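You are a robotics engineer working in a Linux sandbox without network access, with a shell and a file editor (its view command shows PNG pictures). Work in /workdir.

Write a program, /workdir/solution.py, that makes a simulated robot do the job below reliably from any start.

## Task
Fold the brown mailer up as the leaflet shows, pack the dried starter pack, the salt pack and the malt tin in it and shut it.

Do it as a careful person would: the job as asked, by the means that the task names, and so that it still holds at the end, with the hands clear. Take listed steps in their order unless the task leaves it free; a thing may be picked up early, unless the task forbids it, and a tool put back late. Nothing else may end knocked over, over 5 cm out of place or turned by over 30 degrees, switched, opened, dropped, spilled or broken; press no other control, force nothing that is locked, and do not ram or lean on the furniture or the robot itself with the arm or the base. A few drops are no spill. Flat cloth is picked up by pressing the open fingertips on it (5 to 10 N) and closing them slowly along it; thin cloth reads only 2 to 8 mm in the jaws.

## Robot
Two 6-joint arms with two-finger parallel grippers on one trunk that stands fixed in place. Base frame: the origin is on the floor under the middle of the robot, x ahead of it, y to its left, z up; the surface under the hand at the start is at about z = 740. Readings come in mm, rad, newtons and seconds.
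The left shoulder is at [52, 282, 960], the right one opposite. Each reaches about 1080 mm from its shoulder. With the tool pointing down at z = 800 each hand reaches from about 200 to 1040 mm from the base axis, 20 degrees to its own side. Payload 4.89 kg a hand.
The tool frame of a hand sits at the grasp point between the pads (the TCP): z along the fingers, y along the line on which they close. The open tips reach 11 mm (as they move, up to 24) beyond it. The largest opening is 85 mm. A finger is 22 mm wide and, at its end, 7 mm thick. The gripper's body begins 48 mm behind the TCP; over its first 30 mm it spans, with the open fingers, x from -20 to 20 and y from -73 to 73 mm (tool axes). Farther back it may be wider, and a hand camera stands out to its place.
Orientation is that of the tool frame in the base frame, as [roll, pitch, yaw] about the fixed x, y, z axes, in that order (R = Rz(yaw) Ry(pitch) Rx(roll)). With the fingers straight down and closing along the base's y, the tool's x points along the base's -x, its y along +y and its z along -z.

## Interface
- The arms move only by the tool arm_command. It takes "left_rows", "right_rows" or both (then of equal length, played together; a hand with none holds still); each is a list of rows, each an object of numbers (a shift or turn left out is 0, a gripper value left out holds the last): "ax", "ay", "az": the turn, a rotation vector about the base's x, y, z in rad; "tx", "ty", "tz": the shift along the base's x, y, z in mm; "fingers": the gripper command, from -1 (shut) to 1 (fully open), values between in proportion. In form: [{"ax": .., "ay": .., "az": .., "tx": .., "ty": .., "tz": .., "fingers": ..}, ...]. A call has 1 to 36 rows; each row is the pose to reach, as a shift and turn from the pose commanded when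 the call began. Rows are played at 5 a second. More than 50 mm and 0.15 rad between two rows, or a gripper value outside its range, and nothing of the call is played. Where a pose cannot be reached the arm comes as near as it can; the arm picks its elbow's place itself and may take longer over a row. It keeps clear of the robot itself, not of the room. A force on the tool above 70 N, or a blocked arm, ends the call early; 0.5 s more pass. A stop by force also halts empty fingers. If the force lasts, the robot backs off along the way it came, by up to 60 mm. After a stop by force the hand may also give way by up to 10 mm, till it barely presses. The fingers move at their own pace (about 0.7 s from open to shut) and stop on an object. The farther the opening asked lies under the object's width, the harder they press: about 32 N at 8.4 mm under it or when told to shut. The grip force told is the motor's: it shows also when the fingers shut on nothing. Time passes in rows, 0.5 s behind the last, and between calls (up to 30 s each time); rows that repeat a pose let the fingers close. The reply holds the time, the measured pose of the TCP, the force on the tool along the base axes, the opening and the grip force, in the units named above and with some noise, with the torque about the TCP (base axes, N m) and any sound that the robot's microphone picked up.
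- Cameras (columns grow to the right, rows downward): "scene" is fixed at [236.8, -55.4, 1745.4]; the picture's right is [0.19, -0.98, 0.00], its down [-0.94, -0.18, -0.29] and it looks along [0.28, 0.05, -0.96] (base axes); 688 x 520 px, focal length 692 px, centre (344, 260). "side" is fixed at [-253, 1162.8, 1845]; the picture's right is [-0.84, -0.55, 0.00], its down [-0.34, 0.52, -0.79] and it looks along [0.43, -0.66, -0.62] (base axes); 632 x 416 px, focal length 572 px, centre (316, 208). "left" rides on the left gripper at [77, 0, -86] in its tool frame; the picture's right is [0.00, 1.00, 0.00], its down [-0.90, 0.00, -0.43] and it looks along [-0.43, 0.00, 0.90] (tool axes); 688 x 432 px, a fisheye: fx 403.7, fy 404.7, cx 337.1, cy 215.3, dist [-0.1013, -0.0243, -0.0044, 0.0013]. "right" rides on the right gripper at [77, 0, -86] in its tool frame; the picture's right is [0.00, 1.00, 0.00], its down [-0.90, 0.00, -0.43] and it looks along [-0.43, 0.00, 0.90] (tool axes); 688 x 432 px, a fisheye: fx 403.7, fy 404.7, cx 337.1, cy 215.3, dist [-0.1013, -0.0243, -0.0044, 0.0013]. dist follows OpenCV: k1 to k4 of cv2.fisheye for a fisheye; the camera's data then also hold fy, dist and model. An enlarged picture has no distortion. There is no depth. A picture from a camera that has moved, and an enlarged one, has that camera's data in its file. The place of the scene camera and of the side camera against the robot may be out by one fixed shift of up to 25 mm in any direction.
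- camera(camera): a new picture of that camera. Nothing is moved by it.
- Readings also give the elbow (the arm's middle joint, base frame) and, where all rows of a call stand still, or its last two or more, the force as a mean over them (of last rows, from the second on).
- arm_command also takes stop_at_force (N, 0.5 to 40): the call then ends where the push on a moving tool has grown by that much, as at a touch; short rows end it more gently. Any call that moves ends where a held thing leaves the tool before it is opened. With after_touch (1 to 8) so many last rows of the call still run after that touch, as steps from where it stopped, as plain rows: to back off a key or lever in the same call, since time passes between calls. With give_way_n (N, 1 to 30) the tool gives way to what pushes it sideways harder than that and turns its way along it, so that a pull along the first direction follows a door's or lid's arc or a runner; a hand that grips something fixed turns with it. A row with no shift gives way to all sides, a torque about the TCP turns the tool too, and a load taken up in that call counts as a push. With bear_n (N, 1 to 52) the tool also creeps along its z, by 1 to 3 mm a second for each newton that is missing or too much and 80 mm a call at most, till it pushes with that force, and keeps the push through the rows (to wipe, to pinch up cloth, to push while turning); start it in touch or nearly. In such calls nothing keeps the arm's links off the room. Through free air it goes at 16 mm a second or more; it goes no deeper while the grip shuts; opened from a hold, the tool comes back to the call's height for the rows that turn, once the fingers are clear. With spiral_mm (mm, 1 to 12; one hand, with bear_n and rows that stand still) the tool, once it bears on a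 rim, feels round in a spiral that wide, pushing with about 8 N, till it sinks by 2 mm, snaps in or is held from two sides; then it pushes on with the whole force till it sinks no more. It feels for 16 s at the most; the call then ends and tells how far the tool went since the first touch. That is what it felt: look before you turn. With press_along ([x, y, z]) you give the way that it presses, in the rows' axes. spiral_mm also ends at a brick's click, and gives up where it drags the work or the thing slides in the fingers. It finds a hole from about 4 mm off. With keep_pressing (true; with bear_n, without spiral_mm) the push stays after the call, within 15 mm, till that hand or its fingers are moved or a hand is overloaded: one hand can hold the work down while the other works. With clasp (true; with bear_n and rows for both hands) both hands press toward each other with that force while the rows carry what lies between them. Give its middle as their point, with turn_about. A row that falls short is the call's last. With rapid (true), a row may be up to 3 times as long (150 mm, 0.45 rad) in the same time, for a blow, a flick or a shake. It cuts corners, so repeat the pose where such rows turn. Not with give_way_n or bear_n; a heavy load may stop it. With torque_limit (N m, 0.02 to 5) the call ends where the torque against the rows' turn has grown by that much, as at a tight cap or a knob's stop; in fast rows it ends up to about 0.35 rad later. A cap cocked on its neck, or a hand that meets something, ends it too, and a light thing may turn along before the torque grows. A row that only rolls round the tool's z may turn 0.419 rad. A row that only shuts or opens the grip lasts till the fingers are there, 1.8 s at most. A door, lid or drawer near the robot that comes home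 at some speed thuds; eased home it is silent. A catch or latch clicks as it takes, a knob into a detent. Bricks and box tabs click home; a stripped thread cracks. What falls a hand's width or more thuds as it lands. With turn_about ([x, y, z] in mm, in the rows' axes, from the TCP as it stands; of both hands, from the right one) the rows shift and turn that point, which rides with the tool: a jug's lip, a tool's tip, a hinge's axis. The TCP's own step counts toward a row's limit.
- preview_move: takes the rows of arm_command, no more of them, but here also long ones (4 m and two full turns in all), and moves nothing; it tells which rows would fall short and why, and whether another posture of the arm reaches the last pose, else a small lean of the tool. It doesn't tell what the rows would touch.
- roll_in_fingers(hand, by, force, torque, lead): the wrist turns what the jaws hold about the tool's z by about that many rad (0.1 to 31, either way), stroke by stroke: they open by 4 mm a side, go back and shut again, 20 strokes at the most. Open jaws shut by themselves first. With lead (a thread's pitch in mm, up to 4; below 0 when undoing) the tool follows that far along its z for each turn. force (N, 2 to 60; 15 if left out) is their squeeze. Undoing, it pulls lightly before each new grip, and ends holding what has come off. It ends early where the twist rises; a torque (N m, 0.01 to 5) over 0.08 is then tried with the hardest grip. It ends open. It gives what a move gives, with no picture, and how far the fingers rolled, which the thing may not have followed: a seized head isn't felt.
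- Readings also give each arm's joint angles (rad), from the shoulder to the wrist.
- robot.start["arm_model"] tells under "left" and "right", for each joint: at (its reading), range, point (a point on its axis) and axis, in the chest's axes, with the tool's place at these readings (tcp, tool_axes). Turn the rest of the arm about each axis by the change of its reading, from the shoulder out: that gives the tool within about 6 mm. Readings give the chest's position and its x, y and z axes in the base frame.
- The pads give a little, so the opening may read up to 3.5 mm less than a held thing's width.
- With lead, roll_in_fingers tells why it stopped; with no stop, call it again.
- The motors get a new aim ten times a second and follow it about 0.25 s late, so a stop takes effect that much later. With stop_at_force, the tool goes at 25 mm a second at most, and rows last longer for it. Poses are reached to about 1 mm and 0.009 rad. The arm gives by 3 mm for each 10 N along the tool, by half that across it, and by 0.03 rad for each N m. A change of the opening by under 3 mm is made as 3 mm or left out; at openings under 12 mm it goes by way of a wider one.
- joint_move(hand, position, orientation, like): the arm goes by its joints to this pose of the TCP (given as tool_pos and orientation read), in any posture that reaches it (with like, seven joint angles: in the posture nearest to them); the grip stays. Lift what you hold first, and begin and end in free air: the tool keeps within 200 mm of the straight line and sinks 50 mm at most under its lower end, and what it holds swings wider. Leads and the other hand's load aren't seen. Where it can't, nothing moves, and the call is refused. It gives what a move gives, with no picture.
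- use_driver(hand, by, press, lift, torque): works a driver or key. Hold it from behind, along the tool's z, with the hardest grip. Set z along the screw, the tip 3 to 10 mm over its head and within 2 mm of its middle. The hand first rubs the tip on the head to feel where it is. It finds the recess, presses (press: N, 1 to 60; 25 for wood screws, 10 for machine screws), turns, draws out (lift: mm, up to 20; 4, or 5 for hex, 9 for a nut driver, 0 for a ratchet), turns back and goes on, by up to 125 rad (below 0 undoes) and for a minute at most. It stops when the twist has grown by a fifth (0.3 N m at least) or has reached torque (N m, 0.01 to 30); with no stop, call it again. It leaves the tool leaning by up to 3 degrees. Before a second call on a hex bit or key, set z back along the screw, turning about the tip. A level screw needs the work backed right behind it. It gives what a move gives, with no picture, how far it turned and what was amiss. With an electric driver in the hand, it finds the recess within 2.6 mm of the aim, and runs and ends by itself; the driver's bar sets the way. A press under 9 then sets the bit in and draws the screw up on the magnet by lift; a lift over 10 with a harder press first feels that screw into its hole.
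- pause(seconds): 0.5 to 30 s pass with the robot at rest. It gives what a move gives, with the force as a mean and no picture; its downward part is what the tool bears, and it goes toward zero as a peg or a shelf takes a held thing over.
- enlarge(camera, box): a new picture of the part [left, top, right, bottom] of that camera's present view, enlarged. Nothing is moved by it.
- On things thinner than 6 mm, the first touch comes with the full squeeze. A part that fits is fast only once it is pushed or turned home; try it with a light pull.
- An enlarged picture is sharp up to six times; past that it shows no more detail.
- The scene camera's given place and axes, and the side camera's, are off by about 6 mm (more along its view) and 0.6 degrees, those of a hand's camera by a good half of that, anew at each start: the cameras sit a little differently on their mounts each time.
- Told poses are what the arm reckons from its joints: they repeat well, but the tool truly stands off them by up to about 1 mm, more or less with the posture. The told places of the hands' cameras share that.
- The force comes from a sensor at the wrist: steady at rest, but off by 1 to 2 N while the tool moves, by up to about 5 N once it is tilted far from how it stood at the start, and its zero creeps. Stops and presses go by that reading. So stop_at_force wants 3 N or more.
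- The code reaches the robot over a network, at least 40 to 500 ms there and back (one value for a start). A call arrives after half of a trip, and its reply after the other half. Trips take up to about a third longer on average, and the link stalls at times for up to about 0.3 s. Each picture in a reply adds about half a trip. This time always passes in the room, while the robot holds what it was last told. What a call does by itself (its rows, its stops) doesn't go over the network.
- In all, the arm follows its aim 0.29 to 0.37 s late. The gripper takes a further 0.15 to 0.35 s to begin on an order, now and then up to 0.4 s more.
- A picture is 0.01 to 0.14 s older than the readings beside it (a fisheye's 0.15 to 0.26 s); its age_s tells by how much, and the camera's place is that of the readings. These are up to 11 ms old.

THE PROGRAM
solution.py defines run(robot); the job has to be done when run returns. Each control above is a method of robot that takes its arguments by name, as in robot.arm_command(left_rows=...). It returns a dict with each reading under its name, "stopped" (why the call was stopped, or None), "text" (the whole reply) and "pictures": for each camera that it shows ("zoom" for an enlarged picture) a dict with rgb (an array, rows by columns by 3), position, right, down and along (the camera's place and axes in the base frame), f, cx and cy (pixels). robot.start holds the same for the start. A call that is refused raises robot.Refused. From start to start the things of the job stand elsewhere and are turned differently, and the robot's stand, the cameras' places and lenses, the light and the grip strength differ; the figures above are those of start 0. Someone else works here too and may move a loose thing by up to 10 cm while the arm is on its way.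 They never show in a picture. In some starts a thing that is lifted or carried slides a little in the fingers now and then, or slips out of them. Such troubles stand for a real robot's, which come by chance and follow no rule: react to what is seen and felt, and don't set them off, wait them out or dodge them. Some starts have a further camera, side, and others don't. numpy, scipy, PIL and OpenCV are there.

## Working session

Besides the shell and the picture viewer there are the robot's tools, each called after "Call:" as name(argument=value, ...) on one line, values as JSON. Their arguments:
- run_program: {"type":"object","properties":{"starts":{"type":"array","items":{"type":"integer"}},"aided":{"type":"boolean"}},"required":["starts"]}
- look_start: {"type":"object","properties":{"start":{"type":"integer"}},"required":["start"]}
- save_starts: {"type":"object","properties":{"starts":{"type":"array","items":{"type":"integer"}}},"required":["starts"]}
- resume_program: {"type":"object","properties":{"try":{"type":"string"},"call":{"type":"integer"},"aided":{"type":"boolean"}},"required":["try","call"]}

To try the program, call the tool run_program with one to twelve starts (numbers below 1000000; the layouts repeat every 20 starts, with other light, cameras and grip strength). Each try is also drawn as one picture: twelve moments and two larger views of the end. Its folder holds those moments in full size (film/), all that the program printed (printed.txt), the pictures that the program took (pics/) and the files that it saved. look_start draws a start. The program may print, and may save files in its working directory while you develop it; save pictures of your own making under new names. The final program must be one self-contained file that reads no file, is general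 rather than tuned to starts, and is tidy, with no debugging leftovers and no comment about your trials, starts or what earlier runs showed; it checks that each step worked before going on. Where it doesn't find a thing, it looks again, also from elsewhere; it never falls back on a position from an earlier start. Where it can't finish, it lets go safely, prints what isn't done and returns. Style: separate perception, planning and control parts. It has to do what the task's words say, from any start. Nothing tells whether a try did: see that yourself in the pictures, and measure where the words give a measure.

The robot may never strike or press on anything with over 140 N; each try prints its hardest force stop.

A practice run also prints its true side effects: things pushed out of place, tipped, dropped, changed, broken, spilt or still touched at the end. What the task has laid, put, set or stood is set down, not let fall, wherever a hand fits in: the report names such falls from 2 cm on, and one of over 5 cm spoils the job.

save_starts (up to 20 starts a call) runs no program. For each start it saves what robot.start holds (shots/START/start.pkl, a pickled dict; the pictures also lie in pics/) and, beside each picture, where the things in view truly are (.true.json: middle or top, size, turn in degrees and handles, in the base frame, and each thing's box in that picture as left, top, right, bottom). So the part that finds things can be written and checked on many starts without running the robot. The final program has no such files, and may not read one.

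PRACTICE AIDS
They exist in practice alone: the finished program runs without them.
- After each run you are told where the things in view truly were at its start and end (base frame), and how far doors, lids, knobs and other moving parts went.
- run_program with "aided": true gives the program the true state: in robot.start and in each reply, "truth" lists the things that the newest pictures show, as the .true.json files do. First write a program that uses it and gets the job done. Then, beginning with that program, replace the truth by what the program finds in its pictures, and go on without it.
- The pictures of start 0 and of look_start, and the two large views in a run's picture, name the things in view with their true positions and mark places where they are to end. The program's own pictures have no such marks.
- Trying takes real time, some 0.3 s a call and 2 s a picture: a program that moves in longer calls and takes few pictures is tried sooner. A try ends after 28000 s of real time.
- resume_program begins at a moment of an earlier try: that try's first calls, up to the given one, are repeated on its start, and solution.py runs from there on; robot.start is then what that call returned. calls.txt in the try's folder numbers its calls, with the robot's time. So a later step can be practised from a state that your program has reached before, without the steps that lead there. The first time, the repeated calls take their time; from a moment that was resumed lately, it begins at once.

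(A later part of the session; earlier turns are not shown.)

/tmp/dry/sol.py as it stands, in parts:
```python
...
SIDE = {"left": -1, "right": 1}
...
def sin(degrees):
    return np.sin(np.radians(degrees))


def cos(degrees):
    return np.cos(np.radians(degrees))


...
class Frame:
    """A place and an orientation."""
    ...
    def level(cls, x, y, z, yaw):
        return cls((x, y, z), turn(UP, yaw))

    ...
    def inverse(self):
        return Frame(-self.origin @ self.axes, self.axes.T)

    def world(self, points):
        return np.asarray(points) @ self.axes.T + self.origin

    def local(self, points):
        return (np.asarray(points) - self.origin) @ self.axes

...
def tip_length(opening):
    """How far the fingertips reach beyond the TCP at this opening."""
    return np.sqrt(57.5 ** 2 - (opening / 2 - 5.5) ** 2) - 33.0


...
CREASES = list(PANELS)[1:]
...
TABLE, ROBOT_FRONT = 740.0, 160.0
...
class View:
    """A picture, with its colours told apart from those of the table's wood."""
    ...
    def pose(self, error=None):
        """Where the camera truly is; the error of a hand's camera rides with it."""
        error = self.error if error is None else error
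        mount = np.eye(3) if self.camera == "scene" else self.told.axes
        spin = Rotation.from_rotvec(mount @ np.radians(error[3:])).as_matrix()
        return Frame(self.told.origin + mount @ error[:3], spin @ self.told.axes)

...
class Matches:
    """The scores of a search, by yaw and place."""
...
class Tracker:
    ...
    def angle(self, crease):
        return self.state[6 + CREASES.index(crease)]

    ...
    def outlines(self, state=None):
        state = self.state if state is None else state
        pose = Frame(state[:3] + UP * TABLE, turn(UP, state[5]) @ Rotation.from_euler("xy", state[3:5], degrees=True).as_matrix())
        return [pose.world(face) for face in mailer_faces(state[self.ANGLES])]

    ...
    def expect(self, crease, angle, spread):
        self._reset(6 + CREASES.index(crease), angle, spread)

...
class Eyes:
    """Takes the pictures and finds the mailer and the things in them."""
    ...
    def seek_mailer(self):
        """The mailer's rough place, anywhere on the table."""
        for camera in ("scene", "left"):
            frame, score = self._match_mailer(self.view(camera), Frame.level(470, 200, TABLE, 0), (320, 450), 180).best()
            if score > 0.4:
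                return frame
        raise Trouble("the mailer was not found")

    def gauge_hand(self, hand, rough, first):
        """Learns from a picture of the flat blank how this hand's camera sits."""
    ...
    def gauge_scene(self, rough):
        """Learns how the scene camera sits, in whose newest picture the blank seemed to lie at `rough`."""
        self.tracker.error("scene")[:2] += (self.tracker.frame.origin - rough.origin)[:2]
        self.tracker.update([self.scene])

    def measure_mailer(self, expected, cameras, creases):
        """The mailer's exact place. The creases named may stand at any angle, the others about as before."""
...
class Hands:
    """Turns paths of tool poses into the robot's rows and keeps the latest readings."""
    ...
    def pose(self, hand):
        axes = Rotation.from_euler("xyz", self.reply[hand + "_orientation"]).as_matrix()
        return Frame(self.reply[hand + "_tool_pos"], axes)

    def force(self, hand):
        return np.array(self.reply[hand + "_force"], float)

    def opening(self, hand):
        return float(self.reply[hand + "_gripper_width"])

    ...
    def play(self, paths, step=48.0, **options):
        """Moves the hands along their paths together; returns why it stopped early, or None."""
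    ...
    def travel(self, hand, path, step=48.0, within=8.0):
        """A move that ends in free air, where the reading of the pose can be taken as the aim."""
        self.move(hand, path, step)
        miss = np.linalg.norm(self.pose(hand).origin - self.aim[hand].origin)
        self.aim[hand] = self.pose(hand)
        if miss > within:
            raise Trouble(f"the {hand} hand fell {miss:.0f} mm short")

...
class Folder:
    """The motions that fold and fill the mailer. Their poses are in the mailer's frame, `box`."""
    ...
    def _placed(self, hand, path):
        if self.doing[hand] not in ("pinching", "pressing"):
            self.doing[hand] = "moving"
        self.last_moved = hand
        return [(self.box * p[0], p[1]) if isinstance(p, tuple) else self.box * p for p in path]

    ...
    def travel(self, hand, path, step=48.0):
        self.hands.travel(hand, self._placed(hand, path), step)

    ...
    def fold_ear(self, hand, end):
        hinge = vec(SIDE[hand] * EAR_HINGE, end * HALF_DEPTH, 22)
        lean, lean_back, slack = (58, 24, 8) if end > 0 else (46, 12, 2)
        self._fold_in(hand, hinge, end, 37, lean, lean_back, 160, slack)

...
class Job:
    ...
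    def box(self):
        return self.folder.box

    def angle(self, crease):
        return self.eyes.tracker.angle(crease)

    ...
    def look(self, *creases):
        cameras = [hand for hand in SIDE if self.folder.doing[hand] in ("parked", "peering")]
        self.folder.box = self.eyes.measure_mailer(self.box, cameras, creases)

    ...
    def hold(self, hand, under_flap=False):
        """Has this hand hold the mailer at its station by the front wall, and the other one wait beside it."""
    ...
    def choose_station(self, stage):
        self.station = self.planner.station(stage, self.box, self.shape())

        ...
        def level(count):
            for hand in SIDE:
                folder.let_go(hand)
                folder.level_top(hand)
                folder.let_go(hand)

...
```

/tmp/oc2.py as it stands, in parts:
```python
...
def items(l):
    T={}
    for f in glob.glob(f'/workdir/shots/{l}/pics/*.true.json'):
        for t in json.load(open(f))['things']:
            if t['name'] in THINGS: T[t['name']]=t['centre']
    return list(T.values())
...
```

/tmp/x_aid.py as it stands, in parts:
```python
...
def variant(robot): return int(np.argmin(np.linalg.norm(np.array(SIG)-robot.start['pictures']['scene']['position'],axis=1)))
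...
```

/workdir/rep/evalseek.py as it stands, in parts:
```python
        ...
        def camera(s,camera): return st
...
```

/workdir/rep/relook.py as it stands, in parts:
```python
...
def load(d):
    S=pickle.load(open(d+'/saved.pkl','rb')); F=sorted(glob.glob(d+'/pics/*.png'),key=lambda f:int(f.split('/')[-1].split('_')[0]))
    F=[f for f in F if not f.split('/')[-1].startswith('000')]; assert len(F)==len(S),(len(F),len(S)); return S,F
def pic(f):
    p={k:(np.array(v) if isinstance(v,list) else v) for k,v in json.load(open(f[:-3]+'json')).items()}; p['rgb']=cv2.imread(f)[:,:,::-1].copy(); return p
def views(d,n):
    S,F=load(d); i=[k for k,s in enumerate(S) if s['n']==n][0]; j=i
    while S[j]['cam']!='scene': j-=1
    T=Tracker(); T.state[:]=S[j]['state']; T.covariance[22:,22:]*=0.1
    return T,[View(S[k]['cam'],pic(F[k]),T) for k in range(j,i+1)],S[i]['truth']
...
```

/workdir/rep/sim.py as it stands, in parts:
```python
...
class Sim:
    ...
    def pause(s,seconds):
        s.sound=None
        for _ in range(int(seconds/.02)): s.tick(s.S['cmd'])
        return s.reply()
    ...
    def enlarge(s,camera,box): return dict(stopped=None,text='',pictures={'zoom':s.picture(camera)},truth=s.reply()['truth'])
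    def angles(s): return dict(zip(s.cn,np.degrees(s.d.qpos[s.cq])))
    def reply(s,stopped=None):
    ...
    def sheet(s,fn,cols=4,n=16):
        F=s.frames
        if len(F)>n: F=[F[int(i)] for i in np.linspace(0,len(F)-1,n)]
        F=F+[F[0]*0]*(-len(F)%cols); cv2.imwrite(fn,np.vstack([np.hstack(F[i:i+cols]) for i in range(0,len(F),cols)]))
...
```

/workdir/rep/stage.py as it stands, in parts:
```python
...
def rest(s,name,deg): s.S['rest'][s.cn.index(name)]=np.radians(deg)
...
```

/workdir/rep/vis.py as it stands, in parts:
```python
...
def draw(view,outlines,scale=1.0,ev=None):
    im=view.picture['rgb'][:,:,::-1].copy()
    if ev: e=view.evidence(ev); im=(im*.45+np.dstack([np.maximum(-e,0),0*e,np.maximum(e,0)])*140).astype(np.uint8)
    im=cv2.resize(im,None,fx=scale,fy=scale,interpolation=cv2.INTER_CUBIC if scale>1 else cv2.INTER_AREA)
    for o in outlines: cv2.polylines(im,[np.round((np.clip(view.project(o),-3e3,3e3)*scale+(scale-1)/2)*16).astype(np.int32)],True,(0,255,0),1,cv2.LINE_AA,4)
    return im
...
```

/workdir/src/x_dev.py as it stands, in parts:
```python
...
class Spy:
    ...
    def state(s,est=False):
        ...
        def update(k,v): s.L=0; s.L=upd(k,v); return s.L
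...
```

View /workdir/view/a.png

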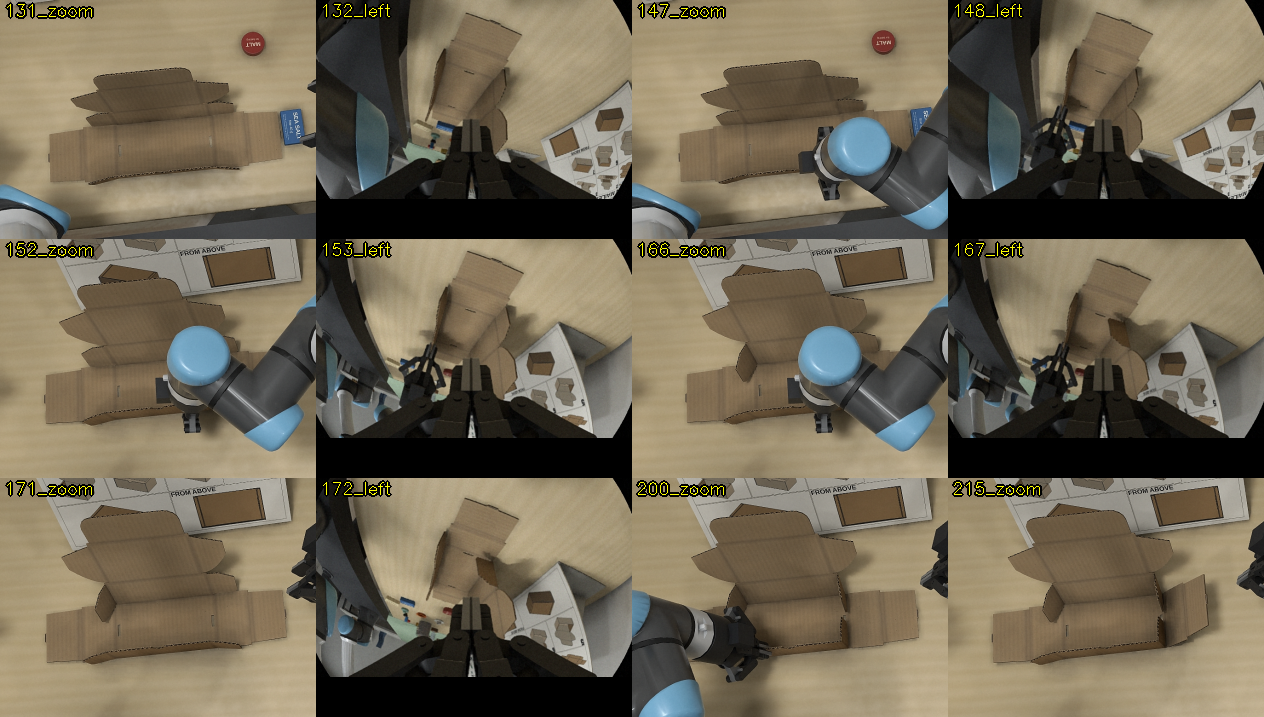

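```bash
cd /workdir && grep -h "fold_front_wall" runs/045_start*/log.txt | cut -c1-110; grep -h "fold_ear" runs/045_start*/log.txt | grep -o "err([^)]*)" | tr '\n' ' '; cat /tmp/hk_look.py; cat rep/ed.py
```

```text
  76 t194   fold_front_wall  err(-2.7 -0.2 0.0) R[0.9 0.1 3.5] w2.9  
  78 t212   fold_front_wall  err(-2.7 0.2 0.2) rfe=-7 lfe=-7 R[ 1.2 -0.2  2.5] w3.0  
  86 t204   fold_front_wall  err(-0.1 0.7 0.2) rfe=-8 lfe=-8 R[0.5 1.6 4.6] w2.8  
  76 t184   fold_front_wall  err(-1.3 -1.4 0.4) R[-1.1  1.5  0.2] w2.9  
  66 t156   fold_front_wall  err(0.7 1.6 0.4) rfe=-8 lfe=-8 R[-0.6  1.   3.5] w2.9  
  75 t174   fold_front_wall  err(-1.3 -0.5 0.5) rfe=-5 lfe=-5 R[1.7 2.1 2.9] w2.7  
  74 t177   fold_front_wall  err(-0.1 1.1 0.1) rfe=-8 lfe=-8 R[ 3.  -0.2  9.1] w2.9  
  77 t184   fold_front_wall  err(-0.3 0.8 0.4) rfe=-5 lfe=-5 R[1.5 0.4 2.7] w2.9  
  74 t185   fold_front_wall  err(1.5 0.8 -0.3) rfe=-8 lfe=-8 R[-0.  -0.3  2.4] w2.9  
  65 t166   fold_front_wall  err(-0.6 -1.0 0.2) R[-0.9  1.6  4.9] w3.0  
  78 t215   fold_front_wall  err(-1.2 0.0 0.2) R[0.4 1.2 1.1] w2.9  
  75 t176   fold_front_wall  err(-0.7 -0.1 0.4) rfe=-8 lfe=-8 R[0.6 0.3 3.7] w2.8  
err(-0.4 0.6 -0.2) err(-0.4 0.7 -0.6) err(0.3 -0.5 -0.4) err(0.2 0.0 -0.4) err(-1.0 -1.2 -0.1) err(-1.0 -1.2 -0.1) err(-1.4 -0.9 -0.3) err(-1.3 -0.8 -0.7) err(-1.7 0.3 0.2) err(-1.7 0.3 0.2) err(-1.6 1.5 0.2) err(-1.6 1.5 0.2) err(0.1 0.7 -0.1) err(0.1 0.7 -0.1) err(-0.2 0.8 0.4) err(-0.4 0.3 0.1) err(-0.3 0.3 0.0) err(-0.3 0.3 0.0) err(0.6 -0.4 -0.2) err(0.4 -0.4 -0.4) err(0.8 -0.9 0.0) err(0.7 -0.5 -0.2) err(-0.1 0.0 -0.0) err(-0.1 0.0 -0.0) err(-0.2 0.5 0.1) err(-0.4 0.5 0.1) err(-0.2 0.4 0.4) err(-0.2 0.4 0.4) err(0.1 0.5 -0.1) err(0.1 0.5 -0.1) err(0.1 0.6 -0.0) err(0.1 0.6 -0.0) err(0.4 1.5 0.1) err(-0.6 1.5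 0.1) err(-0.2 1.7 -0.1) err(-0.2 1.7 -0.1) err(-0.2 0.7 -0.1) err(-0.2 0.7 -0.1) err(-0.1 0.8 0.2) err(-0.1 0.8 0.2) err(-0.4 0.1 -0.1) err(-0.4 0.6 -0.2) err(-0.1 0.1 0.1) err(-0.1 0.1 0.1) err(-0.6 0.2 -0.0) err(-0.6 0.2 -0.0) err(-1.1 -0.3 -0.4) err(-1.0 -0.3 -0.3) G['Eyes'].seek_thing=lambda self,name:[]
def edit(p,*pairs):
    p='/workdir/src/'+p; s=open(p).read()
    for a,b in pairs:
        if isinstance(a,tuple): i=s.index(a[0]); j=s.index(a[1],i); s=s[:i]+b+s[j:]
        else: assert s.count(a)==1,(p,a,s.count(a)); s=s.replace(a,b)
    open(p,'w').write(s)
```

```bash
cd /workdir && sed -n 118,136p runs/046_start138/calls.txt | cut -c1-200; cat > exp/p1.py <<'E'

def run(robot):
    np.set_printoptions(precision=1, suppress=True, linewidth=200)
    h = Hands(robot)
    T = {}
    for cam in ("scene", "left"):
        for t in robot.camera(camera=cam)["truth"]: T[t["name"]] = t
    m = T["brown mailer"]; B = Frame.level(*m["centre"][:2], TABLE, m["yaw"])
    print("box", m["centre"], m["yaw"], m.get("tilt"), {k[13:]: round(v["now"], 1) for k, v in T.items() if "now" in v and ("ear" in k or "front" in k or "back" in k)})
    for hand in SIDE:
        p = B.inverse() * h.pose(hand); print(hand, p.origin, p.axes[:, 2] * 10, p.world((0, 0, tip_length(0))), h.force(hand), h.opening(hand))
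    f = Folder(h); f.box = B; got = []
    f.travel = lambda hand, path, **k: got.append(path[-1]); f.move = f.park = lambda *a, **k: None; h.wait = lambda s: None
    f.fold_ear("left", -1); print("wanted", got[0].origin, got[0].axes[:, 2] * 10)
E
./mk exp/p1.py
```

```text
118 289.2 s arm_command
119 289.4 s enlarge
120 289.9 s camera
121 294.9 s arm_command
122 298.7 s arm_command
123 301.9 s arm_command
124 302.2 s enlarge
125 302.6 s camera
126 306.5 s arm_command
127 310.2 s arm_command
128 313.9 s pause
129 316.2 s arm_command
130 319.1 s arm_command
131 322.5 s arm_command
132 326.2 s arm_command
133 329.9 s pause
134 332.2 s arm_command
135 334.9 s arm_command
136 335.1 s enlarge
```

Call:
resume_program(try="046_start138", call=131, aided=true)

```text
start 138: the program ran to its end; ended at 323 s after 2 calls; force stops 0; side effects: parcel front is still touched; picture: runs/047_start138/film.png
truly, at the start (base frame, mm): brown mailer middle [449.0, 197.0, 741.0], turned 132.0 degrees; dried starter pack middle [245.0, -171.0, 748.0], turned 161.0 degrees; brown mailer inside top [446.0, 195.0, 743.0], turned 132.0 degrees; salt pack middle [328.0, -99.0, 748.0], turned -178.0 degrees; malt tin middle [502.0, -42.0, 748.0], turned 90.0 degrees; brown mailer front wall middle [510.0, 252.0, 741.0], turned to 0.0 degrees (shut 90.0, open 0.0); brown mailer right front ear middle [434.0, 335.0, 741.0], turned to -0.0 degrees (shut 90.0, open 0.0); lid disc middle [490.0, -260.0, 750.0], turned -90.0 degrees; leaflet middle [744.0, 222.0, 873.0], turned -88.0 degrees; brown mailer right outer wall middle [366.0, 290.0, 741.0], turned to -0.0 degrees (shut 90.0, open 0.0); jar seal middle [395.0, -250.0, 745.0], turned -90.0 degrees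; raisin jar middle [425.0, -390.0, 799.0], turned -90.0 degrees; leaflet middle [704.0, -390.0, 873.0], turned -90.0 degrees; brown mailer left front ear middle [584.0, 168.0, 741.0], turned to -0.0 degrees (shut 90.0, open 0.0); brown mailer right wall top middle [344.0, 315.0, 741.0], turned to -0.0 degrees (shut 90.0, open 0.0); brown mailer right inner wall middle [322.0, 339.0, 741.0], turned to -0.0 degrees (shut 90.0, open 0.0)
truly, at the end (base frame, mm): brown mailer middle [473.0, 261.0, 742.0], turned -90.0 degrees; dried starter pack middle [245.0, -171.0, 748.0], turned 161.0 degrees; brown mailer inside top [477.0, 261.0, 744.0], turned -90.0 degrees; salt pack middle [328.0, -100.0, 748.0], turned -179.0 degrees; malt tin middle [503.0, -43.0, 748.0], turned 88.0 degrees; brown mailer front wall middle [421.0, 261.0, 773.0], turned to 87.2 degrees (shut 90.0, open 0.0); brown mailer left front ear middle [418.0, 373.0, 772.0], turned to -8.6 degrees (shut 90.0, open 0.0); brown mailer right front ear middle [417.0, 149.0, 771.0], turned to -8.6 degrees (shut 90.0, open 0.0); brown mailer left wall top middle [474.0, 419.0, 742.0], turned to 0.0 degrees (shut 90.0, open 0.0); brown mailer left outer wall middle [474.0, 385.0, 742.0], turned to 0.3 degrees (shut 90.0, open 0.0); brown mailer left inner wall middle [474.0, 452.0, 743.0], turned to -0.0 degrees (shut 90.0, open 0.0); brown mailer right outer wall middle [473.0, 137.0, 742.0], turned to 0.4 degrees (shut 90.0, open 0.0); brown mailer back wall middle [536.0, 260.0, 770.0], turned to 69.8 degrees (shut 90.0, open 0.0); brown mailer left back ear middle [516.0, 359.0, 776.0], turned to 66.7 degrees (shut 90.0, open 0.0); brown mailer right back ear middle [535.0, 148.0, 769.0], turned to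 -1.1 degrees (shut 90.0, open 0.0); brown mailer right wall top middle [472.0, 103.0, 742.0], turned to -0.5 degrees (shut 90.0, open 0.0)
truly, parts that move: brown mailer front wall turns from 90 (shut) to 0 (open) degrees: 0 at the start, 0 to 145.4 on the way, 87.2 at the end; brown mailer right front ear turns from 90 (shut) to 0 (open) degrees: -0 at the start, -20.5 to -0 on the way, -8.6 at the end; brown mailer right outer wall turns from 90 (shut) to 0 (open) degrees: -0 at the start, -0 to 3.7 on the way, 0.4 at the end; brown mailer left front ear turns from 90 (shut) to 0 (open) degrees: -0 at the start, -20.5 to -0 on the way, -8.6 at the end; brown mailer right wall top turns from 90 (shut) to 0 (open) degrees: -0 at the start, -0.6 to 1.6 on the way, -0.5 at the end; brown mailer right inner wall turns from 90 (shut) to 0 (open) degrees: -0 at the start, -0 to 1.3 on the way, 0.5 at the end; brown mailer left lid wing turns from 90 (shut) to 0 (open) degrees: 0 at the start, 0 to 0.3 on the way, 0.2 at the end; brown mailer left inner wall turns from 90 (shut) to 0 (open) degrees: -0 at the start, -0 to -0 on the way, -0 at the end
box [473.0, 261.0, 742.0] -90.0 1 {'front wall': 87.2, 'left front ear': -8.6, 'right front ear': -8.6, 'back wall': 69.8, 'left back ear': 66.7, 'right back ear': -1.1}
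left [-150.6  -83.7   37.6] [ 7.1  1.2 -6.9] [-133.3  -80.8   20.9] [-0.8 -0.8 -0.3] 0.0
right [ 35.1 -53.6  57.6] [-2.9  0.4 -9.6] [ 28.  -52.6  34.4] [-0.2 -0.3  0.1] 2.9
wanted [-133.6  -84.5   37.7] [ 7.1  1.2 -6.9]
```

```bash
cd /workdir; cat rep/relook.py; ls runs/045_start118/pics | head -8; cat runs/045_start118/pics/$(ls runs/045_start118/pics | grep zoom.json | head -1) | cut -c1-600
```

```text
"""relook.py rundir n [creases]: repeats the look whose last picture is call n, from the saved state; draws evidence."""
from vis import *
import os
def load(d):
    S=pickle.load(open(d+'/saved.pkl','rb')); F=sorted(glob.glob(d+'/pics/*.png'),key=lambda f:int(f.split('/')[-1].split('_')[0]))
    F=[f for f in F if not f.split('/')[-1].startswith('000')]; assert len(F)==len(S),(len(F),len(S)); return S,F
def pic(f):
    p={k:(np.array(v) if isinstance(v,list) else v) for k,v in json.load(open(f[:-3]+'json')).items()}; p['rgb']=cv2.imread(f)[:,:,::-1].copy(); return p
def views(d,n):
    S,F=load(d); i=[k for k,s in enumerate(S) if s['n']==n][0]; j=i
    while S[j]['cam']!='scene': j-=1
    T=Tracker(); T.state[:]=S[j]['state']; T.covariance[22:,22:]*=0.1
    return T,[View(S[k]['cam'],pic(F[k]),T) for k in range(j,i+1)],S[i]['truth']
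if __name__=='__main__':
    T,V_,tr=views(sys.argv[1],int(sys.argv[2])); cre=sys.argv[3:]; before={c:T.angle(c) for c in cre}; T.put(T.frame)
    for c in cre:
        T.expect(c,before[c],5.); idx=6+CREASES.index(c)
        for v in V_:
            o=[]
            for a in range(0,101,7): s=T.state.copy(); s[idx]=a; o.append(T.agreement([v],s))
            print(c,v.camera,(np.array(o)-max(o)).round().astype(int))
        T.scan(V_,c); print('scan',T.angle(c))
    print('L',T.update(V_),{c:round(T.angle(c)) for c in CREASES})
    sheet([draw(v,T.outlines(),.75,'mailer') for v in V_],3)
000_left.json
000_left.png
000_right.json
000_right.png
000_scene.json
000_scene.png
000_side.json
000_side.png
{"position": [156.8, -155.3, 1735.5], "right": [0.4758, -0.8795, 0.0], "down": [-0.8465, -0.458, -0.2713], "along": [0.2386, 0.1291, -0.9625], "f": 1193.1, "cx": 518.3, "cy": 388.6, "age_s": 0.042}
```

```bash
cd /workdir && cat rep/vis.py | head -20; cat > rep/bench.py <<'E'
"""bench.py out [variant.py]: repeats saved looks with the expected pose put off; prints pose errors."""
import os; os.environ['OMP_NUM_THREADS']=os.environ['OPENBLAS_NUM_THREADS']='1'
from relook import *
import time,multiprocessing as mp
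cv2.setNumThreads(1)
def cases():
    out=[]
    for d in sorted(glob.glob('runs/04[45]_start*')):
        L=[l for l in open(d+'/log.txt') if '    >' not in l]
        for a,b in zip(L,L[1:]):
            if ' look ' in b and 'err' in b: out.append((d,int(b.split()[0]),a[10:].split()[0] if a[10:].split() else ''))
    return out
def one(arg):
    k,(d,n,what),shifts=arg; rng=np.random.default_rng(k)
    T0,V0,tr=views(d,n); S,F=load(d); i=[q for q,s in enumerate(S) if s['n']==n][0]; tr={}
    for s in S[i-len(V0)+1:i+1]: tr.update(s['truth'])
    if 'brown mailer' not in tr: return []
    m=tr['brown mailer']; B=Frame.level(*m['centre'][:2],TABLE,m['yaw']); res=[]
    for far,rot in shifts:
        a=rng.choice([0,180,0,180,rng.uniform(0,360)]); exp=B*Frame.level(far*cos(a),far*sin(a),0,rot*rng.choice([-1,1]))
        e=Eyes(None); e.tracker.state[:]=T0.state; e.tracker.covariance=T0.covariance.copy(); e.tracker.covariance[22:,22:]*=.3
        Vs=[View(v.camera,v.picture,e.tracker) for v in V0]; e.zoom=lambda *a:Vs[0]; e.view=lambda c:[v for v in Vs if v.camera==c][0]; t=time.process_time()
        try: f=B.inverse()*e.measure_mailer(exp,[v.camera for v in Vs[1:]],[]); r=(np.linalg.norm(f.origin[:2]),abs(f.yaw))
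        except Trouble: r=(-1,-1)
        res.append((d,n,what,far,rot,round(a),*r,time.process_time()-t,getattr(e,'dbg',None)))
    return res
if __name__=='__main__':
    if len(sys.argv)>2: exec(open(sys.argv[2]).read())
    C=cases(); rng=np.random.default_rng(0); held=[c for c in C if c[2] in('carry','hold_front','hold_back','hold_under_flap','hold_down','back_stop','fold_ear','fold_wing')]; rest=[c for c in C if c not in held]
    C=[held[i] for i in rng.permutation(len(held))[:int(os.environ.get('N',60))]]+[rest[i] for i in rng.permutation(len(rest))[:int(os.environ.get('N',60))//4]]
    SH=[(0,0),(11,0),(18,0),(28,0),(6,6)]
    R=sum(mp.Pool(2).map(one,[(k,c,SH) for k,c in enumerate(C)],1),[]); pickle.dump(R,open(sys.argv[1],'wb'))
    for s in SH:
        r=np.array([x[6:9] for x in R if x[3:5]==s]); print(s,'n',len(r),'lost',(r[:,0]<0).sum(),'bad',((r[:,0]>4)|(r[:,1]>2)).sum(),'median %.1f'%np.median(r[:,0]),'cpu %.1f'%r[:,2].mean())
E
./mk src/x_dev.py; time ./r rep/bench.py /tmp/b_old.pkl
```

```text
"""Offline helpers for the vision tests."""
import sys,pickle,time,json,glob,numpy as np,cv2
np.set_printoptions(precision=1,suppress=True,linewidth=200)
for p in ['a_geometry','b_vision']: exec(compile(open(f'/workdir/src/{p}.py').read(),p,'exec'),globals())
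def truth(n):
    T={}
    for f in glob.glob(f'/workdir/shots/{n}/pics/*.true.json'):
        t=json.load(open(f)); T.update({x['name']:x for x in (t if isinstance(t,list) else t['things'])})
    return T
def draw(view,outlines,scale=1.0,ev=None):
    im=view.picture['rgb'][:,:,::-1].copy()
    if ev: e=view.evidence(ev); im=(im*.45+np.dstack([np.maximum(-e,0),0*e,np.maximum(e,0)])*140).astype(np.uint8)
    im=cv2.resize(im,None,fx=scale,fy=scale,interpolation=cv2.INTER_CUBIC if scale>1 else cv2.INTER_AREA)
    for o in outlines: cv2.polylines(im,[np.round((np.clip(view.project(o),-3e3,3e3)*scale+(scale-1)/2)*16).astype(np.int32)],True,(0,255,0),1,cv2.LINE_AA,4)
    return im
def sheet(ims,cols,fn='/workdir/view/a.png'):
    H=max(i.shape[0] for i in ims); W=max(i.shape[1] for i in ims); ims=[np.pad(i,((0,H-i.shape[0]),(0,W-i.shape[1]),(0,0))) for i in ims]; ims+=[ims[0]*0]*(-len(ims)%cols)
    cv2.imwrite(fn,np.vstack([np.hstack(ims[i:i+cols]) for i in range(0,len(ims),cols)]))
(0, 0) n 75 lost 0 bad 0 median 1.0 cpu 0.4
(11, 0) n 75 lost 0 bad 0 median 1.5 cpu 0.4
(18, 0) n 75 lost 0 bad 0 median 1.2 cpu 0.7
(28, 0) n 75 lost 0 bad 1 median 1.2 cpu 0.7
(6, 6) n 75 lost 0 bad 0 median 1.2 cpu 0.5
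real	1m53.476s
user	3m42.429s
sys	0m0.617s
```

```bash
cd /workdir && cat > rep/c138.py <<'E'
from relook import *
P='runs/046_start138/pics/'
def case():
    e=Eyes(None); q=[]
    def view(c):
        v=View(c,pic(P+q.pop(0)+'.png'),e.tracker)
        if c=='scene': e.scene=v
        return v
    e.view=view; e.zoom=lambda *a:View('scene',pic(P+q.pop(0)+'.png'),e.tracker)
    q+=['004_scene','008_left','012_left','018_right','022_right','025_scene']
    rough=e.seek_mailer()
    for k,h in enumerate(['left','left','right','right']): e.gauge_hand(h,rough,k==0)
    e.gauge_scene(e.seek_mailer()); fr=lambda f:print(f.origin[:2],round(f.yaw,1),{c:round(e.tracker.angle(c)) for c in CREASES if abs(e.tracker.angle(c))>4})
    fr(e.tracker.frame); e.tracker.expect('front',84,5); e.tracker.expect('back',78,5)
    q+=['131_zoom','132_left','133_right']; f=e.measure_mailer(Frame.level(350,190,TABLE,-90),['left','right'],['front','back']); fr(f)
    e.tracker.expect('front',88,2); q+=['147_zoom','148_left']; fr(e.measure_mailer(f,['left'],[]))
    return e,q,fr
if __name__=='__main__':
    if len(sys.argv)>1: exec(open(sys.argv[1]).read())
    e,q,fr=case(); st=e.tracker.state.copy(),e.tracker.covariance.copy()
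    best=Matches.best; un=Matches.unmoved
    def b(m): u=un(m); r=best(m); print('  unmoved %.3f best %.3f'%(u,r[1]),r[0].origin[:2],round(r[0].yaw)); return r
    Matches.best=b
    for x,y in ((473,261),(472,270),(472,278),(472,286),(472,294)):
        e.tracker.state[:],e.tracker.covariance=st[0],st[1].copy(); q+=['152_zoom','153_left']; fr(e.measure_mailer(Frame.level(x,y,TABLE,-90),['left'],[]))
        if y==278: sheet([draw(View(c,pic(P+f+'.png'),e.tracker),e.tracker.outlines(),.9,'mailer') for c,f in(('scene','152_zoom'),('left','153_left'))],2)
E
./r rep/c138.py
```

```text
[448.6 198.1] 132.3 {}
[320.  146.9] -90.6 {'front': 86, 'back': 80}
[319.2 147.1] -90.3 {'front': 88, 'back': 77}
  unmoved 0.482 best 0.573 [477. 281.] -90
[473.4 278.3] -90.3 {'front': 89, 'back': 74}
  unmoved 0.551 best 0.572 [476. 282.] -90
[473.3 278. ] -90.2 {'front': 89, 'back': 74}
  unmoved 0.574 best 0.574 [476. 278.] -90
[473.2 278.3] -90.2 {'front': 89, 'back': 74}
  unmoved 0.567 best 0.573 [476. 278.] -90
[473.2 278.6] -90.2 {'front': 89, 'back': 74}
  unmoved 0.530 best 0.572 [476. 278.] -90
[473.2 278.9] -90.2 {'front': 89, 'back': 74}
```

View /workdir/view/a.png

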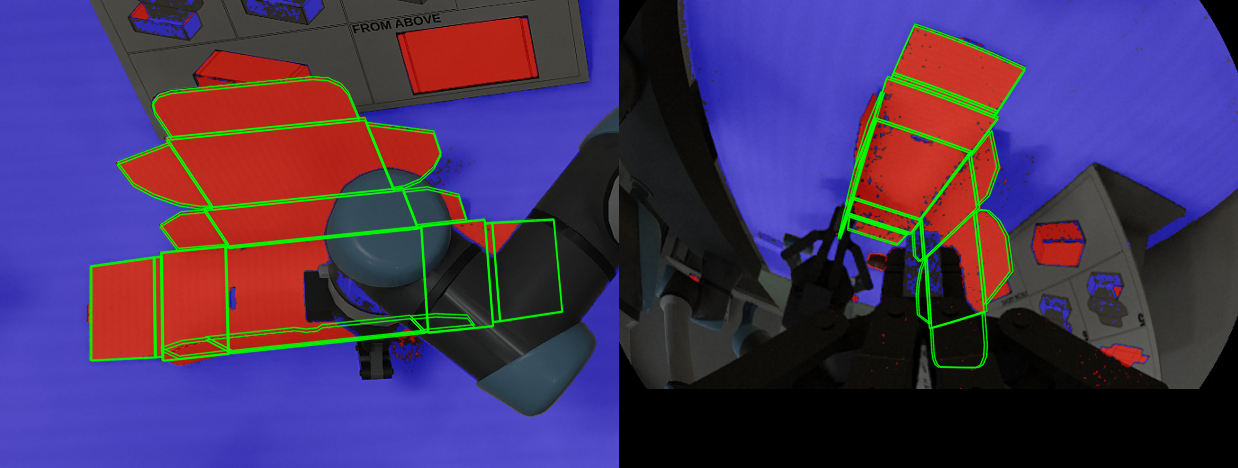

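```bash
cd /workdir && cat rep/stage.py; grep -n "rest\|def \|spring" rep/sim.py | head -50; for d in runs/04[45]_start*; do grep -h "fold_back_wall" $d/log.txt | grep -o "bw=[0-9]*" | tr '\n' ' '; done; echo; for d in runs/04[45]_start*; do grep -h "fold_ear" $d/log.txt | head -1 | grep -o "\b[lr]be=[0-9]*\|bw=[0-9]*" | tr '\n' ' '; echo -n "; "; done
```

```text
"""Stand-in by stages. `./r rep/stage.py N` saves a state before each step; load(N,k) gives (s, job, spy, G) there."""
from seen import *
import os,time,types
np.set_printoptions(precision=1,suppress=True,linewidth=200)
def jargap(c):
    a,b,r=c; P=a[4:8,None]+(b-a)[4:8,None]*np.linspace(0,1,8)[:,None]; d=np.hypot(np.maximum(0,np.abs(P[...,0]-450)-75),P[...,1]+340)
    return (np.hypot(np.maximum(0,d-42),np.maximum(0,P[...,2]-860))-r[4:8,None]).min()
def build(n,seed=0,quiet=False):
    os.makedirs('/tmp/stage',exist_ok=True); os.chdir('/tmp/stage'); s=Seen(n,seed)
    M=sys.modules['sol']=types.ModuleType('sol'); G=M.__dict__; exec(compile(open('/workdir/solution.py').read(),'solution.py','exec'),G)
    spy=G['Spy'](s); spy.f=open(os.devnull,'w') if quiet else sys.stdout; j=G['Job'](spy); spy.watch(j); say=spy.say
    def say2(*a):
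        h={' '.join(map(str,k)) for k in s.S['hits']}; s.S['hits']={}; m=s.S['maxf']; s.S['maxf']=0; spy.scores.clear()
        say(*a,*(['HITS',h] if h else []),*(['maxF %.0f'%m] if m>25 else []))
    track=s.track
    def tr(aim):
        track(aim); g=jargap(j.hands.arms['right'].capsules(s.S['q']['right']))
        if g<45: s.S['hits'].setdefault(('JAR',int(g//10*10)),0)
    s.track=tr; spy.say=say2; s.view=[((-550,-450,380),(0,20,70),dict(fov=46,W=300,Hh=220))]
    return s,j,spy,G
def pack(s,j): return dict(sim=s.save(0),aim=j.hands.aim,reply=j.hands.reply,f={k:vars(j.folder)[k] for k in('box','doing','way_out','last_moved','taken_from')},tr=j.eyes.tracker,table=j.planner.table,places=j.places,station=j.station)
def unpack(s,j,d):
    d=pickle.loads(d); s.load(d['sim']); j.hands.aim=d['aim']; j.hands.reply=d['reply']; vars(j.folder).update(d['f']); j.eyes.tracker=d['tr']; j.planner.table=d['table']; j.places=d['places']; j.station=d['station']; j.eyes.view('scene')
def load(n,k,quiet=False):
    s,j,spy,G=build(n,0,quiet); unpack(s,j,open(f'/tmp/stage/{n}_{k}.pkl','rb').read()); j.steps=j.steps[k:]; return s,j,spy,G
def step(j,G,count=1):
    try:
        for _ in range(count): j.steps[0][1](); j.steps.pop(0)
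        return True
    except G['Trouble'] as e: print('STOPPED',e); return False
def rest(s,name,deg): s.S['rest'][s.cn.index(name)]=np.radians(deg)
def odd(s): return {''.join(w[0] for w in k.split()):round(v) for k,v in s.angles().items() if abs(v-90)>3}
if __name__=='__main__':
    n=int(sys.argv[1]); s,j,spy,G=build(n,quiet=True); k=0
    while j.steps: j.steps[0][1](); j.steps.pop(0); k+=1; pickle.dump(pack(s,j),open(f'/tmp/stage/{n}_{k}.pkl','wb'))
    print(n,odd(s))
7:def f(*a): return ' '.join('%.6g'%x for x in np.ravel(a))
8:def mir(P): return [(-u,v) for u,v in P]
9:def rc(u0,u1,v0,v1): return [(u0,v0),(u1,v0),(u1,v1),(u0,v1)]
24:def build(mu):
26:    def mesh(n,V): A.append(f'<mesh name="{n}" vertex="{f(np.array(V)*K)}"/>')
27:    def body(name):
80:    def __init__(s,mailer=(440,280,-90),items=((380,-60,20),(480,-100,70),(520,-20,0)),leaflet=(860,150,0),mu=0.5,verbose=True):
82:        def put(n,p,yaw): d.joint(n).qpos[:]=np.r_[np.array(p)*K,np.cos(np.radians(yaw)/2),0,0,np.sin(np.radians(yaw)/2)]
88:        s.S=S=dict(t=0.,rest=np.zeros(n),peak=np.full(n,np.radians(9.)),creep=np.zeros(n),cmd={},f1={},f2={},q={},w={},wt={},wdelay={},frames=[],hits={},maxf=0,ncall=0)
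98:    def save(s,fn):
100:    def load(s,x):
102:    def creases(s,dt):
104:        S['peak']=np.maximum(S['peak'],np.abs(q)); r=S['rest']
113:        S['rest']=r; s.m.qpos_spring[s.cq]=r; s.m.jnt_stiffness[s.cj]=s.my/(S['peak']*.433+.567*y)
117:    def tick(s,aim,dt=.02):
121:            def lp(x,y):
148:    def force(s,h):
150:    def track(s,aim):
165:    def arm_command(s,left_rows=None,right_rows=None,stop_at_force=None,**kw):
190:    def pause(s,seconds):
194:    def picture(s,camera):
196:    def camera(s,camera): return dict(stopped=None,text='',pictures={camera:s.picture(camera)},truth=s.reply()['truth'])
197:    def enlarge(s,camera,box): return dict(stopped=None,text='',pictures={'zoom':s.picture(camera)},truth=s.reply()['truth'])
198:    def angles(s): return dict(zip(s.cn,np.degrees(s.d.qpos[s.cq])))
199:    def reply(s,stopped=None):
209:    def render(s,eye,at,W=420,Hh=320,fov=32,arms=False,up=(0,0,1)):
217:    def snap(s,tag=''):
222:    def sheet(s,fn,cols=4,n=16):

bw=72 lbe=87 ; bw=72 lbe=86 ; bw=71 lbe=86 ; bw=71 lbe=85 ; bw=72 lbe=84 ; ; bw=69 lbe=84 ; bw=72 lbe=85 ; bw=72 lbe=86 ; bw=72 lbe=87 ; bw=73 lbe=85 ; bw=71 lbe=85 ; bw=71 lbe=85 ; bw=73 lbe=86 ; bw=72 lbe=84 ; bw=70 lbe=85 ; bw=69 lbe=84 ; bw=73 lbe=86 ; bw=71 lbe=85 ; bw=70 lbe=85 ; bw=71 lbe=86 ; bw=70 lbe=86 ; bw=70 lbe=85 ; bw=72 lbe=86 ; 
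```

```bash
cd /workdir && (./r rep/stage.py 18 2>&1 | tail -1); cat > /tmp/t1.py <<'E'
from stage import *
for bw in (75,70,65,61):
  for hand in ('left','right'):
    s,j,spy,G=load(18,2,True); F=j.folder
    j.choose_station('sides'); j.hold(G['OTHER'][hand]); rest(s,'back wall',bw+3); s.pause(3); j.look('back'); s.S['hits']={}; s.S['maxf']=0
    a0=s.angles()['back wall']; mv=F.move; log=[]
    def move(*a,**k):
        r=s.reply()['truth'][0]; log.append((np.round(j.box.local(r['centre'])[:2],1),{' '.join(map(str,k)) for k in s.S['hits']},round(s.S['maxf']),round(s.angles()[hand+' back ear']),round(s.angles()[hand+' lid wing']))); s.S['hits']={}; s.S['maxf']=0; mv(*a,**k)
    F.move=move
    import inspect
    F.fold_ear(hand,1,*([j.angle('back')] if len(inspect.signature(G['Folder'].fold_ear).parameters)>3 else []))
    print(hand,'bw %.0f est %.0f'%(a0,j.angle('back')),log[0],'| after',np.round(j.box.local(s.reply()['truth'][0]['centre'])[:2],1),{' '.join(map(str,k)) for k in s.S['hits']},round(s.S['maxf']),round(s.angles()[hand+' back ear']),round(s.angles()[hand+' lid wing']),round(s.angles()['back wall']))
E
./r /tmp/t1.py
```

```text
18 {'fw': 87}
left bw 76 est 77 (array([-0.3,  0.6]), set(), 1, 0, 0) | after [0.3 0.9] set() 0 82 0 77
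right bw 76 est 77 (array([-0.2,  0.5]), {'JAR 40', 'JAR 30'}, 1, 0, 0) | after [-0.7  0.5] set() 0 82 0 77
left bw 71 est 71 (array([-0.3,  0.6]), set(), 1, 0, 0) | after [0.2 0.8] set() 0 81 0 71
right bw 71 est 71 (array([-0.2,  0.5]), {'JAR 40', 'JAR 30'}, 1, 0, 0) | after [-0.6  0.6] set() 0 81 0 71
left bw 65 est 65 (array([-0.3,  0.7]), set(), 1, 0, 0) | after [0.1 0.9] set() 0 80 0 65
right bw 65 est 66 (array([-0.2,  0.5]), {'JAR 40', 'JAR 30'}, 1, 0, 0) | after [-0.7  0.6] set() 0 80 0 65
left bw 60 est 60 (array([-0.2,  0.7]), set(), 1, 1, 0) | after [0.2 1. ] set() 0 79 0 60
right bw 60 est 61 (array([-0.2,  0.5]), {'JAR 40', 'JAR 30'}, 1, 1, 0) | after [-0.7  0.6] set() 0 79 0 60
```

```bash
cd /workdir && cat > exp/p1.py <<'E'

def run(robot):
    np.set_printoptions(precision=1, suppress=True, linewidth=200)
    h = Hands(robot); f = Folder(h); f.box = B = Frame.level(473.2, 278.3, TABLE, -90.2); f.doing.update(left="parked", right="pinching")
    robot.camera(camera="scene"); robot.camera(camera="left")
    def say(tag):
        T = {t["name"]: t for t in h.reply["truth"]}; m = T.get("brown mailer")
        print(tag, h.reply["time"], m and (B.local(m["centre"])[:2], m["yaw"]), {k[13:]: round(v["now"]) for k, v in T.items() if "now" in v and k[13:] in ("left back ear", "back wall", "left lid wing", "left outer wall")},
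              B.local(h.pose("left").origin).round(), h.force("left") @ B.axes, h.force("right") @ B.axes, h.opening("left"), h.opening("right"))
    got = []
    f.travel = f.move = lambda hand, path, **k: got.append(path); f.park = lambda *a, **k: None; wait = h.wait; h.wait = lambda s: None
    f.fold_ear("left", 1); say("begin")
    h.travel("left", f._placed("left", got[0])); say("approach")
    for p in got[1]:
        h.move("left", [B * p]); say("sweep")
    robot.camera(camera="scene")
E
./mk exp/p1.py
```

```text
(no output)
```

Call:
resume_program(try="046_start138", call=123, aided=true)

```text
start 138: the program ran to its end; ended at 321 s after 18 calls; force stops 0; side effects: parcel front is still touched; parcel left back ear is still touched; picture: runs/048_start138/film.png
truly, at the start (base frame, mm): brown mailer middle [449.0, 197.0, 741.0], turned 132.0 degrees; dried starter pack middle [245.0, -171.0, 748.0], turned 161.0 degrees; brown mailer inside top [446.0, 195.0, 743.0], turned 132.0 degrees; salt pack middle [328.0, -99.0, 748.0], turned -178.0 degrees; malt tin middle [502.0, -42.0, 748.0], turned 90.0 degrees; brown mailer front wall middle [510.0, 252.0, 741.0], turned to 0.0 degrees (shut 90.0, open 0.0); brown mailer right front ear middle [434.0, 335.0, 741.0], turned to -0.0 degrees (shut 90.0, open 0.0); lid disc middle [490.0, -260.0, 750.0], turned -90.0 degrees; leaflet middle [744.0, 222.0, 873.0], turned -88.0 degrees; brown mailer right outer wall middle [366.0, 290.0, 741.0], turned to -0.0 degrees (shut 90.0, open 0.0); jar seal middle [395.0, -250.0, 745.0], turned -90.0 degrees; raisin jar middle [425.0, -390.0, 799.0], turned -90.0 degrees; leaflet middle [704.0, -390.0, 873.0], turned -90.0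 degrees; brown mailer left front ear middle [584.0, 168.0, 741.0], turned to -0.0 degrees (shut 90.0, open 0.0); brown mailer right wall top middle [344.0, 315.0, 741.0], turned to -0.0 degrees (shut 90.0, open 0.0); brown mailer right inner wall middle [322.0, 339.0, 741.0], turned to -0.0 degrees (shut 90.0, open 0.0)
truly, at the end (base frame, mm): brown mailer middle [474.0, 277.0, 742.0], turned -91.0 degrees; dried starter pack middle [245.0, -171.0, 748.0], turned 161.0 degrees; brown mailer inside top [478.0, 277.0, 743.0], turned -91.0 degrees; salt pack middle [328.0, -100.0, 748.0], turned -179.0 degrees; malt tin middle [503.0, -43.0, 748.0], turned 88.0 degrees; brown mailer left back ear middle [524.0, 348.0, 773.0], turned to 146.7 degrees (shut 90.0, open 0.0); brown mailer front wall middle [421.0, 278.0, 772.0], turned to 87.6 degrees (shut 90.0, open 0.0); brown mailer left outer wall middle [476.0, 401.0, 742.0], turned to 0.3 degrees (shut 90.0, open 0.0); brown mailer right front ear middle [416.0, 166.0, 770.0], turned to -8.6 degrees (shut 90.0, open 0.0); brown mailer left front ear middle [419.0, 390.0, 770.0], turned to -8.6 degrees (shut 90.0, open 0.0); brown mailer back wall middle [535.0, 276.0, 771.0], turned to 71.8 degrees (shut 90.0, open 0.0); brown mailer left wall top middle [476.0, 435.0, 742.0], turned to 0.0 degrees (shut 90.0, open 0.0); brown mailer left lid wing middle [561.0, 380.0, 847.0], turned to 0.2 degrees (shut 90.0, open 0.0); brown mailer right outer wall middle [472.0, 153.0, 742.0], turned to 0.1 degrees (shut 90.0, open 0.0); brown mailer left inner wall middle [476.0, 468.0, 742.0], turned to -0.0 degrees (shut 90.0, open 0.0); brown mailer lid middle [559.0, 276.0, 847.0], turned to 0.8 degrees (shut 90.0, open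 0.0)
truly, parts that move: brown mailer front wall turns from 90 (shut) to 0 (open) degrees: 0 at the start, 0 to 145.4 on the way, 87.6 at the end; brown mailer right front ear turns from 90 (shut) to 0 (open) degrees: -0 at the start, -20.5 to -0 on the way, -8.6 at the end; brown mailer right outer wall turns from 90 (shut) to 0 (open) degrees: -0 at the start, -0 to 3.7 on the way, 0.1 at the end; brown mailer left front ear turns from 90 (shut) to 0 (open) degrees: -0 at the start, -20.5 to -0 on the way, -8.6 at the end; brown mailer right wall top turns from 90 (shut) to 0 (open) degrees: -0 at the start, -0.6 to 1.6 on the way, -0.6 at the end; brown mailer right inner wall turns from 90 (shut) to 0 (open) degrees: -0 at the start, -0 to 1.3 on the way, 0.5 at the end; brown mailer left lid wing turns from 90 (shut) to 0 (open) degrees: 0 at the start, 0 to 0.3 on the way, 0.2 at the end; brown mailer left inner wall turns from 90 (shut) to 0 (open) degrees: -0 at the start, -0 to -0 on the way, -0 at the end
back ear': -1, 'left lid wing': 0, 'left outer wall': 0, 'back wall': 73} [-143.   81.   31.] [ 1.7 -1.1 -1.1] [ 3.  -1.3  6.1] 0.0 2.9
sweep 308.0 (array([ 0.3, -0.2]), -90.0) {'left back ear': 4, 'left outer wall': 0, 'left lid wing': 0, 'back wall': 73} [-147.   73.   32.] [ 2.4 -0.7 -1.4] [1.1 0.2 1.8] 0.0 2.9
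sweep 309.1 (array([ 0.3, -0.2]), -90.0) {'left back ear': 11, 'left outer wall': 0, 'left lid wing': 0, 'back wall': 79} [-149.   63.   33.] [ 1.6 -0.1 -0.8] [ 2.8 -2.   7.1] 0.0 3.2
sweep 310.1 (array([ 0.3, -1.2]), -90.0) {'left back ear': 20, 'left outer wall': 0, 'left lid wing': 0, 'back wall': 84} [-149.   53.   35.] [ 1.9  0.2 -1.2] [ 1.8 -1.6  3.3] 0.0 3.2
sweep 311.2 (array([ 0.3, -1.2]), -90.0) {'left back ear': 33, 'left outer wall': 0, 'left lid wing': 0, 'back wall': 85} [-148.   43.   36.] [ 1.4 -0.1 -1.1] [ 0.6 -1.4  3.3] 0.0 3.2
sweep 312.2 (array([ 0.3, -1.2]), -90.0) {'left back ear': 47, 'left outer wall': 0, 'left lid wing': 0, 'back wall': 85} [-142.   34.   38.] [ 1.   0.3 -1.3] [ 1.4 -1.1  2.4] 0.0 3.2
sweep 313.3 (array([ 0.3, -0.2]), -90.0) {'left back ear': 62, 'left outer wall': 0, 'left lid wing': 0, 'back wall': 85} [-135.   25.   39.] [ 1.3 -0.5 -1.1] [ 2.2 -1.1  3.3] 0.0 3.2
sweep 314.4 (array([ 0.3, -0.2]), -90.0) {'left back ear': 76, 'left outer wall': 0, 'left lid wing': 0, 'back wall': 84} [-126.   18.   40.] [ 0.5 -0.7 -1. ] [ 2.6 -1.3  3.6] 0.0 2.9
sweep 315.4 (array([ 0.3, -0.2]), -90.0) {'left back ear': 89, 'left outer wall': 0, 'left lid wing': 0, 'back wall': 83} [-116.   14.   40.] [ 0.2 -1.   0. ] [ 2.6 -1.4  4.5] 0.0 2.9
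sweep 316.5 (array([ 0.3, -0.2]), -90.0) {'left back ear': 102, 'left outer wall': 0, 'left lid wing': 0, 'back wall': 82} [-105.   13.   41.] [ 0.6 -1.7  0.2] [ 2.8 -0.2  3.7] 0.0 2.9
sweep 317.6 (array([1.3, 0.8]), -91.0) {'left back ear': 112, 'left outer wall': 0, 'left lid wing': 0, 'back wall': 80} [-96.  13.  41.] [ 0.6 -2.4  0.3] [ 1.7 -0.3  3.9] 0.0 2.9
sweep 318.6 (array([1.3, 0.8]), -91.0) {'left back ear': 124, 'left outer wall': 0, 'left lid wing': 0, 'back wall': 78} [-90.  15.  40.] [-0.4 -1.5 -0.6] [2.2 0.  2.1] 0.0 2.9
sweep 319.7 (array([1.3, 0.8]), -91.0) {'left back ear': 135, 'left outer wall': 0, 'left lid wing': 0, 'back wall': 76} [-85.  19.  39.] [ 0.3 -2.1  0.5] [1.6 0.2 2.1] 0.0 3.2
sweep 320.8 (array([1.3, 0.8]), -91.0) {'left back ear': 147, 'left outer wall': 0, 'back wall': 72, 'left lid wing': 0} [-78.  24.  39.] [ 0.8 -2.   0.2] [0.6 0.1 2.2] 0.0 3.2
```

```bash
cd /workdir && PYTHONPATH=rep python3 - <<'E'
s=open('exp/p1.py').read(); i=s.index('    got = []')
s=s[:i].replace('robot.camera(camera="scene"); robot.camera(camera="left")','robot.enlarge(camera="scene",box=[100,100,500,402]); robot.camera(camera="left")').replace(', B.local(h.pose("left").origin).round()','')+'''    play = h.play
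    def p2(*a, **k): r = play(*a, **k); say("call"); return r
    h.play = p2
    f.fold_ear("left", 1); f.fold_ear("left", -1)
'''
open('exp/p1.py','w').write(s)
E
./mk exp/p1.py
```

```text
(no output)
```

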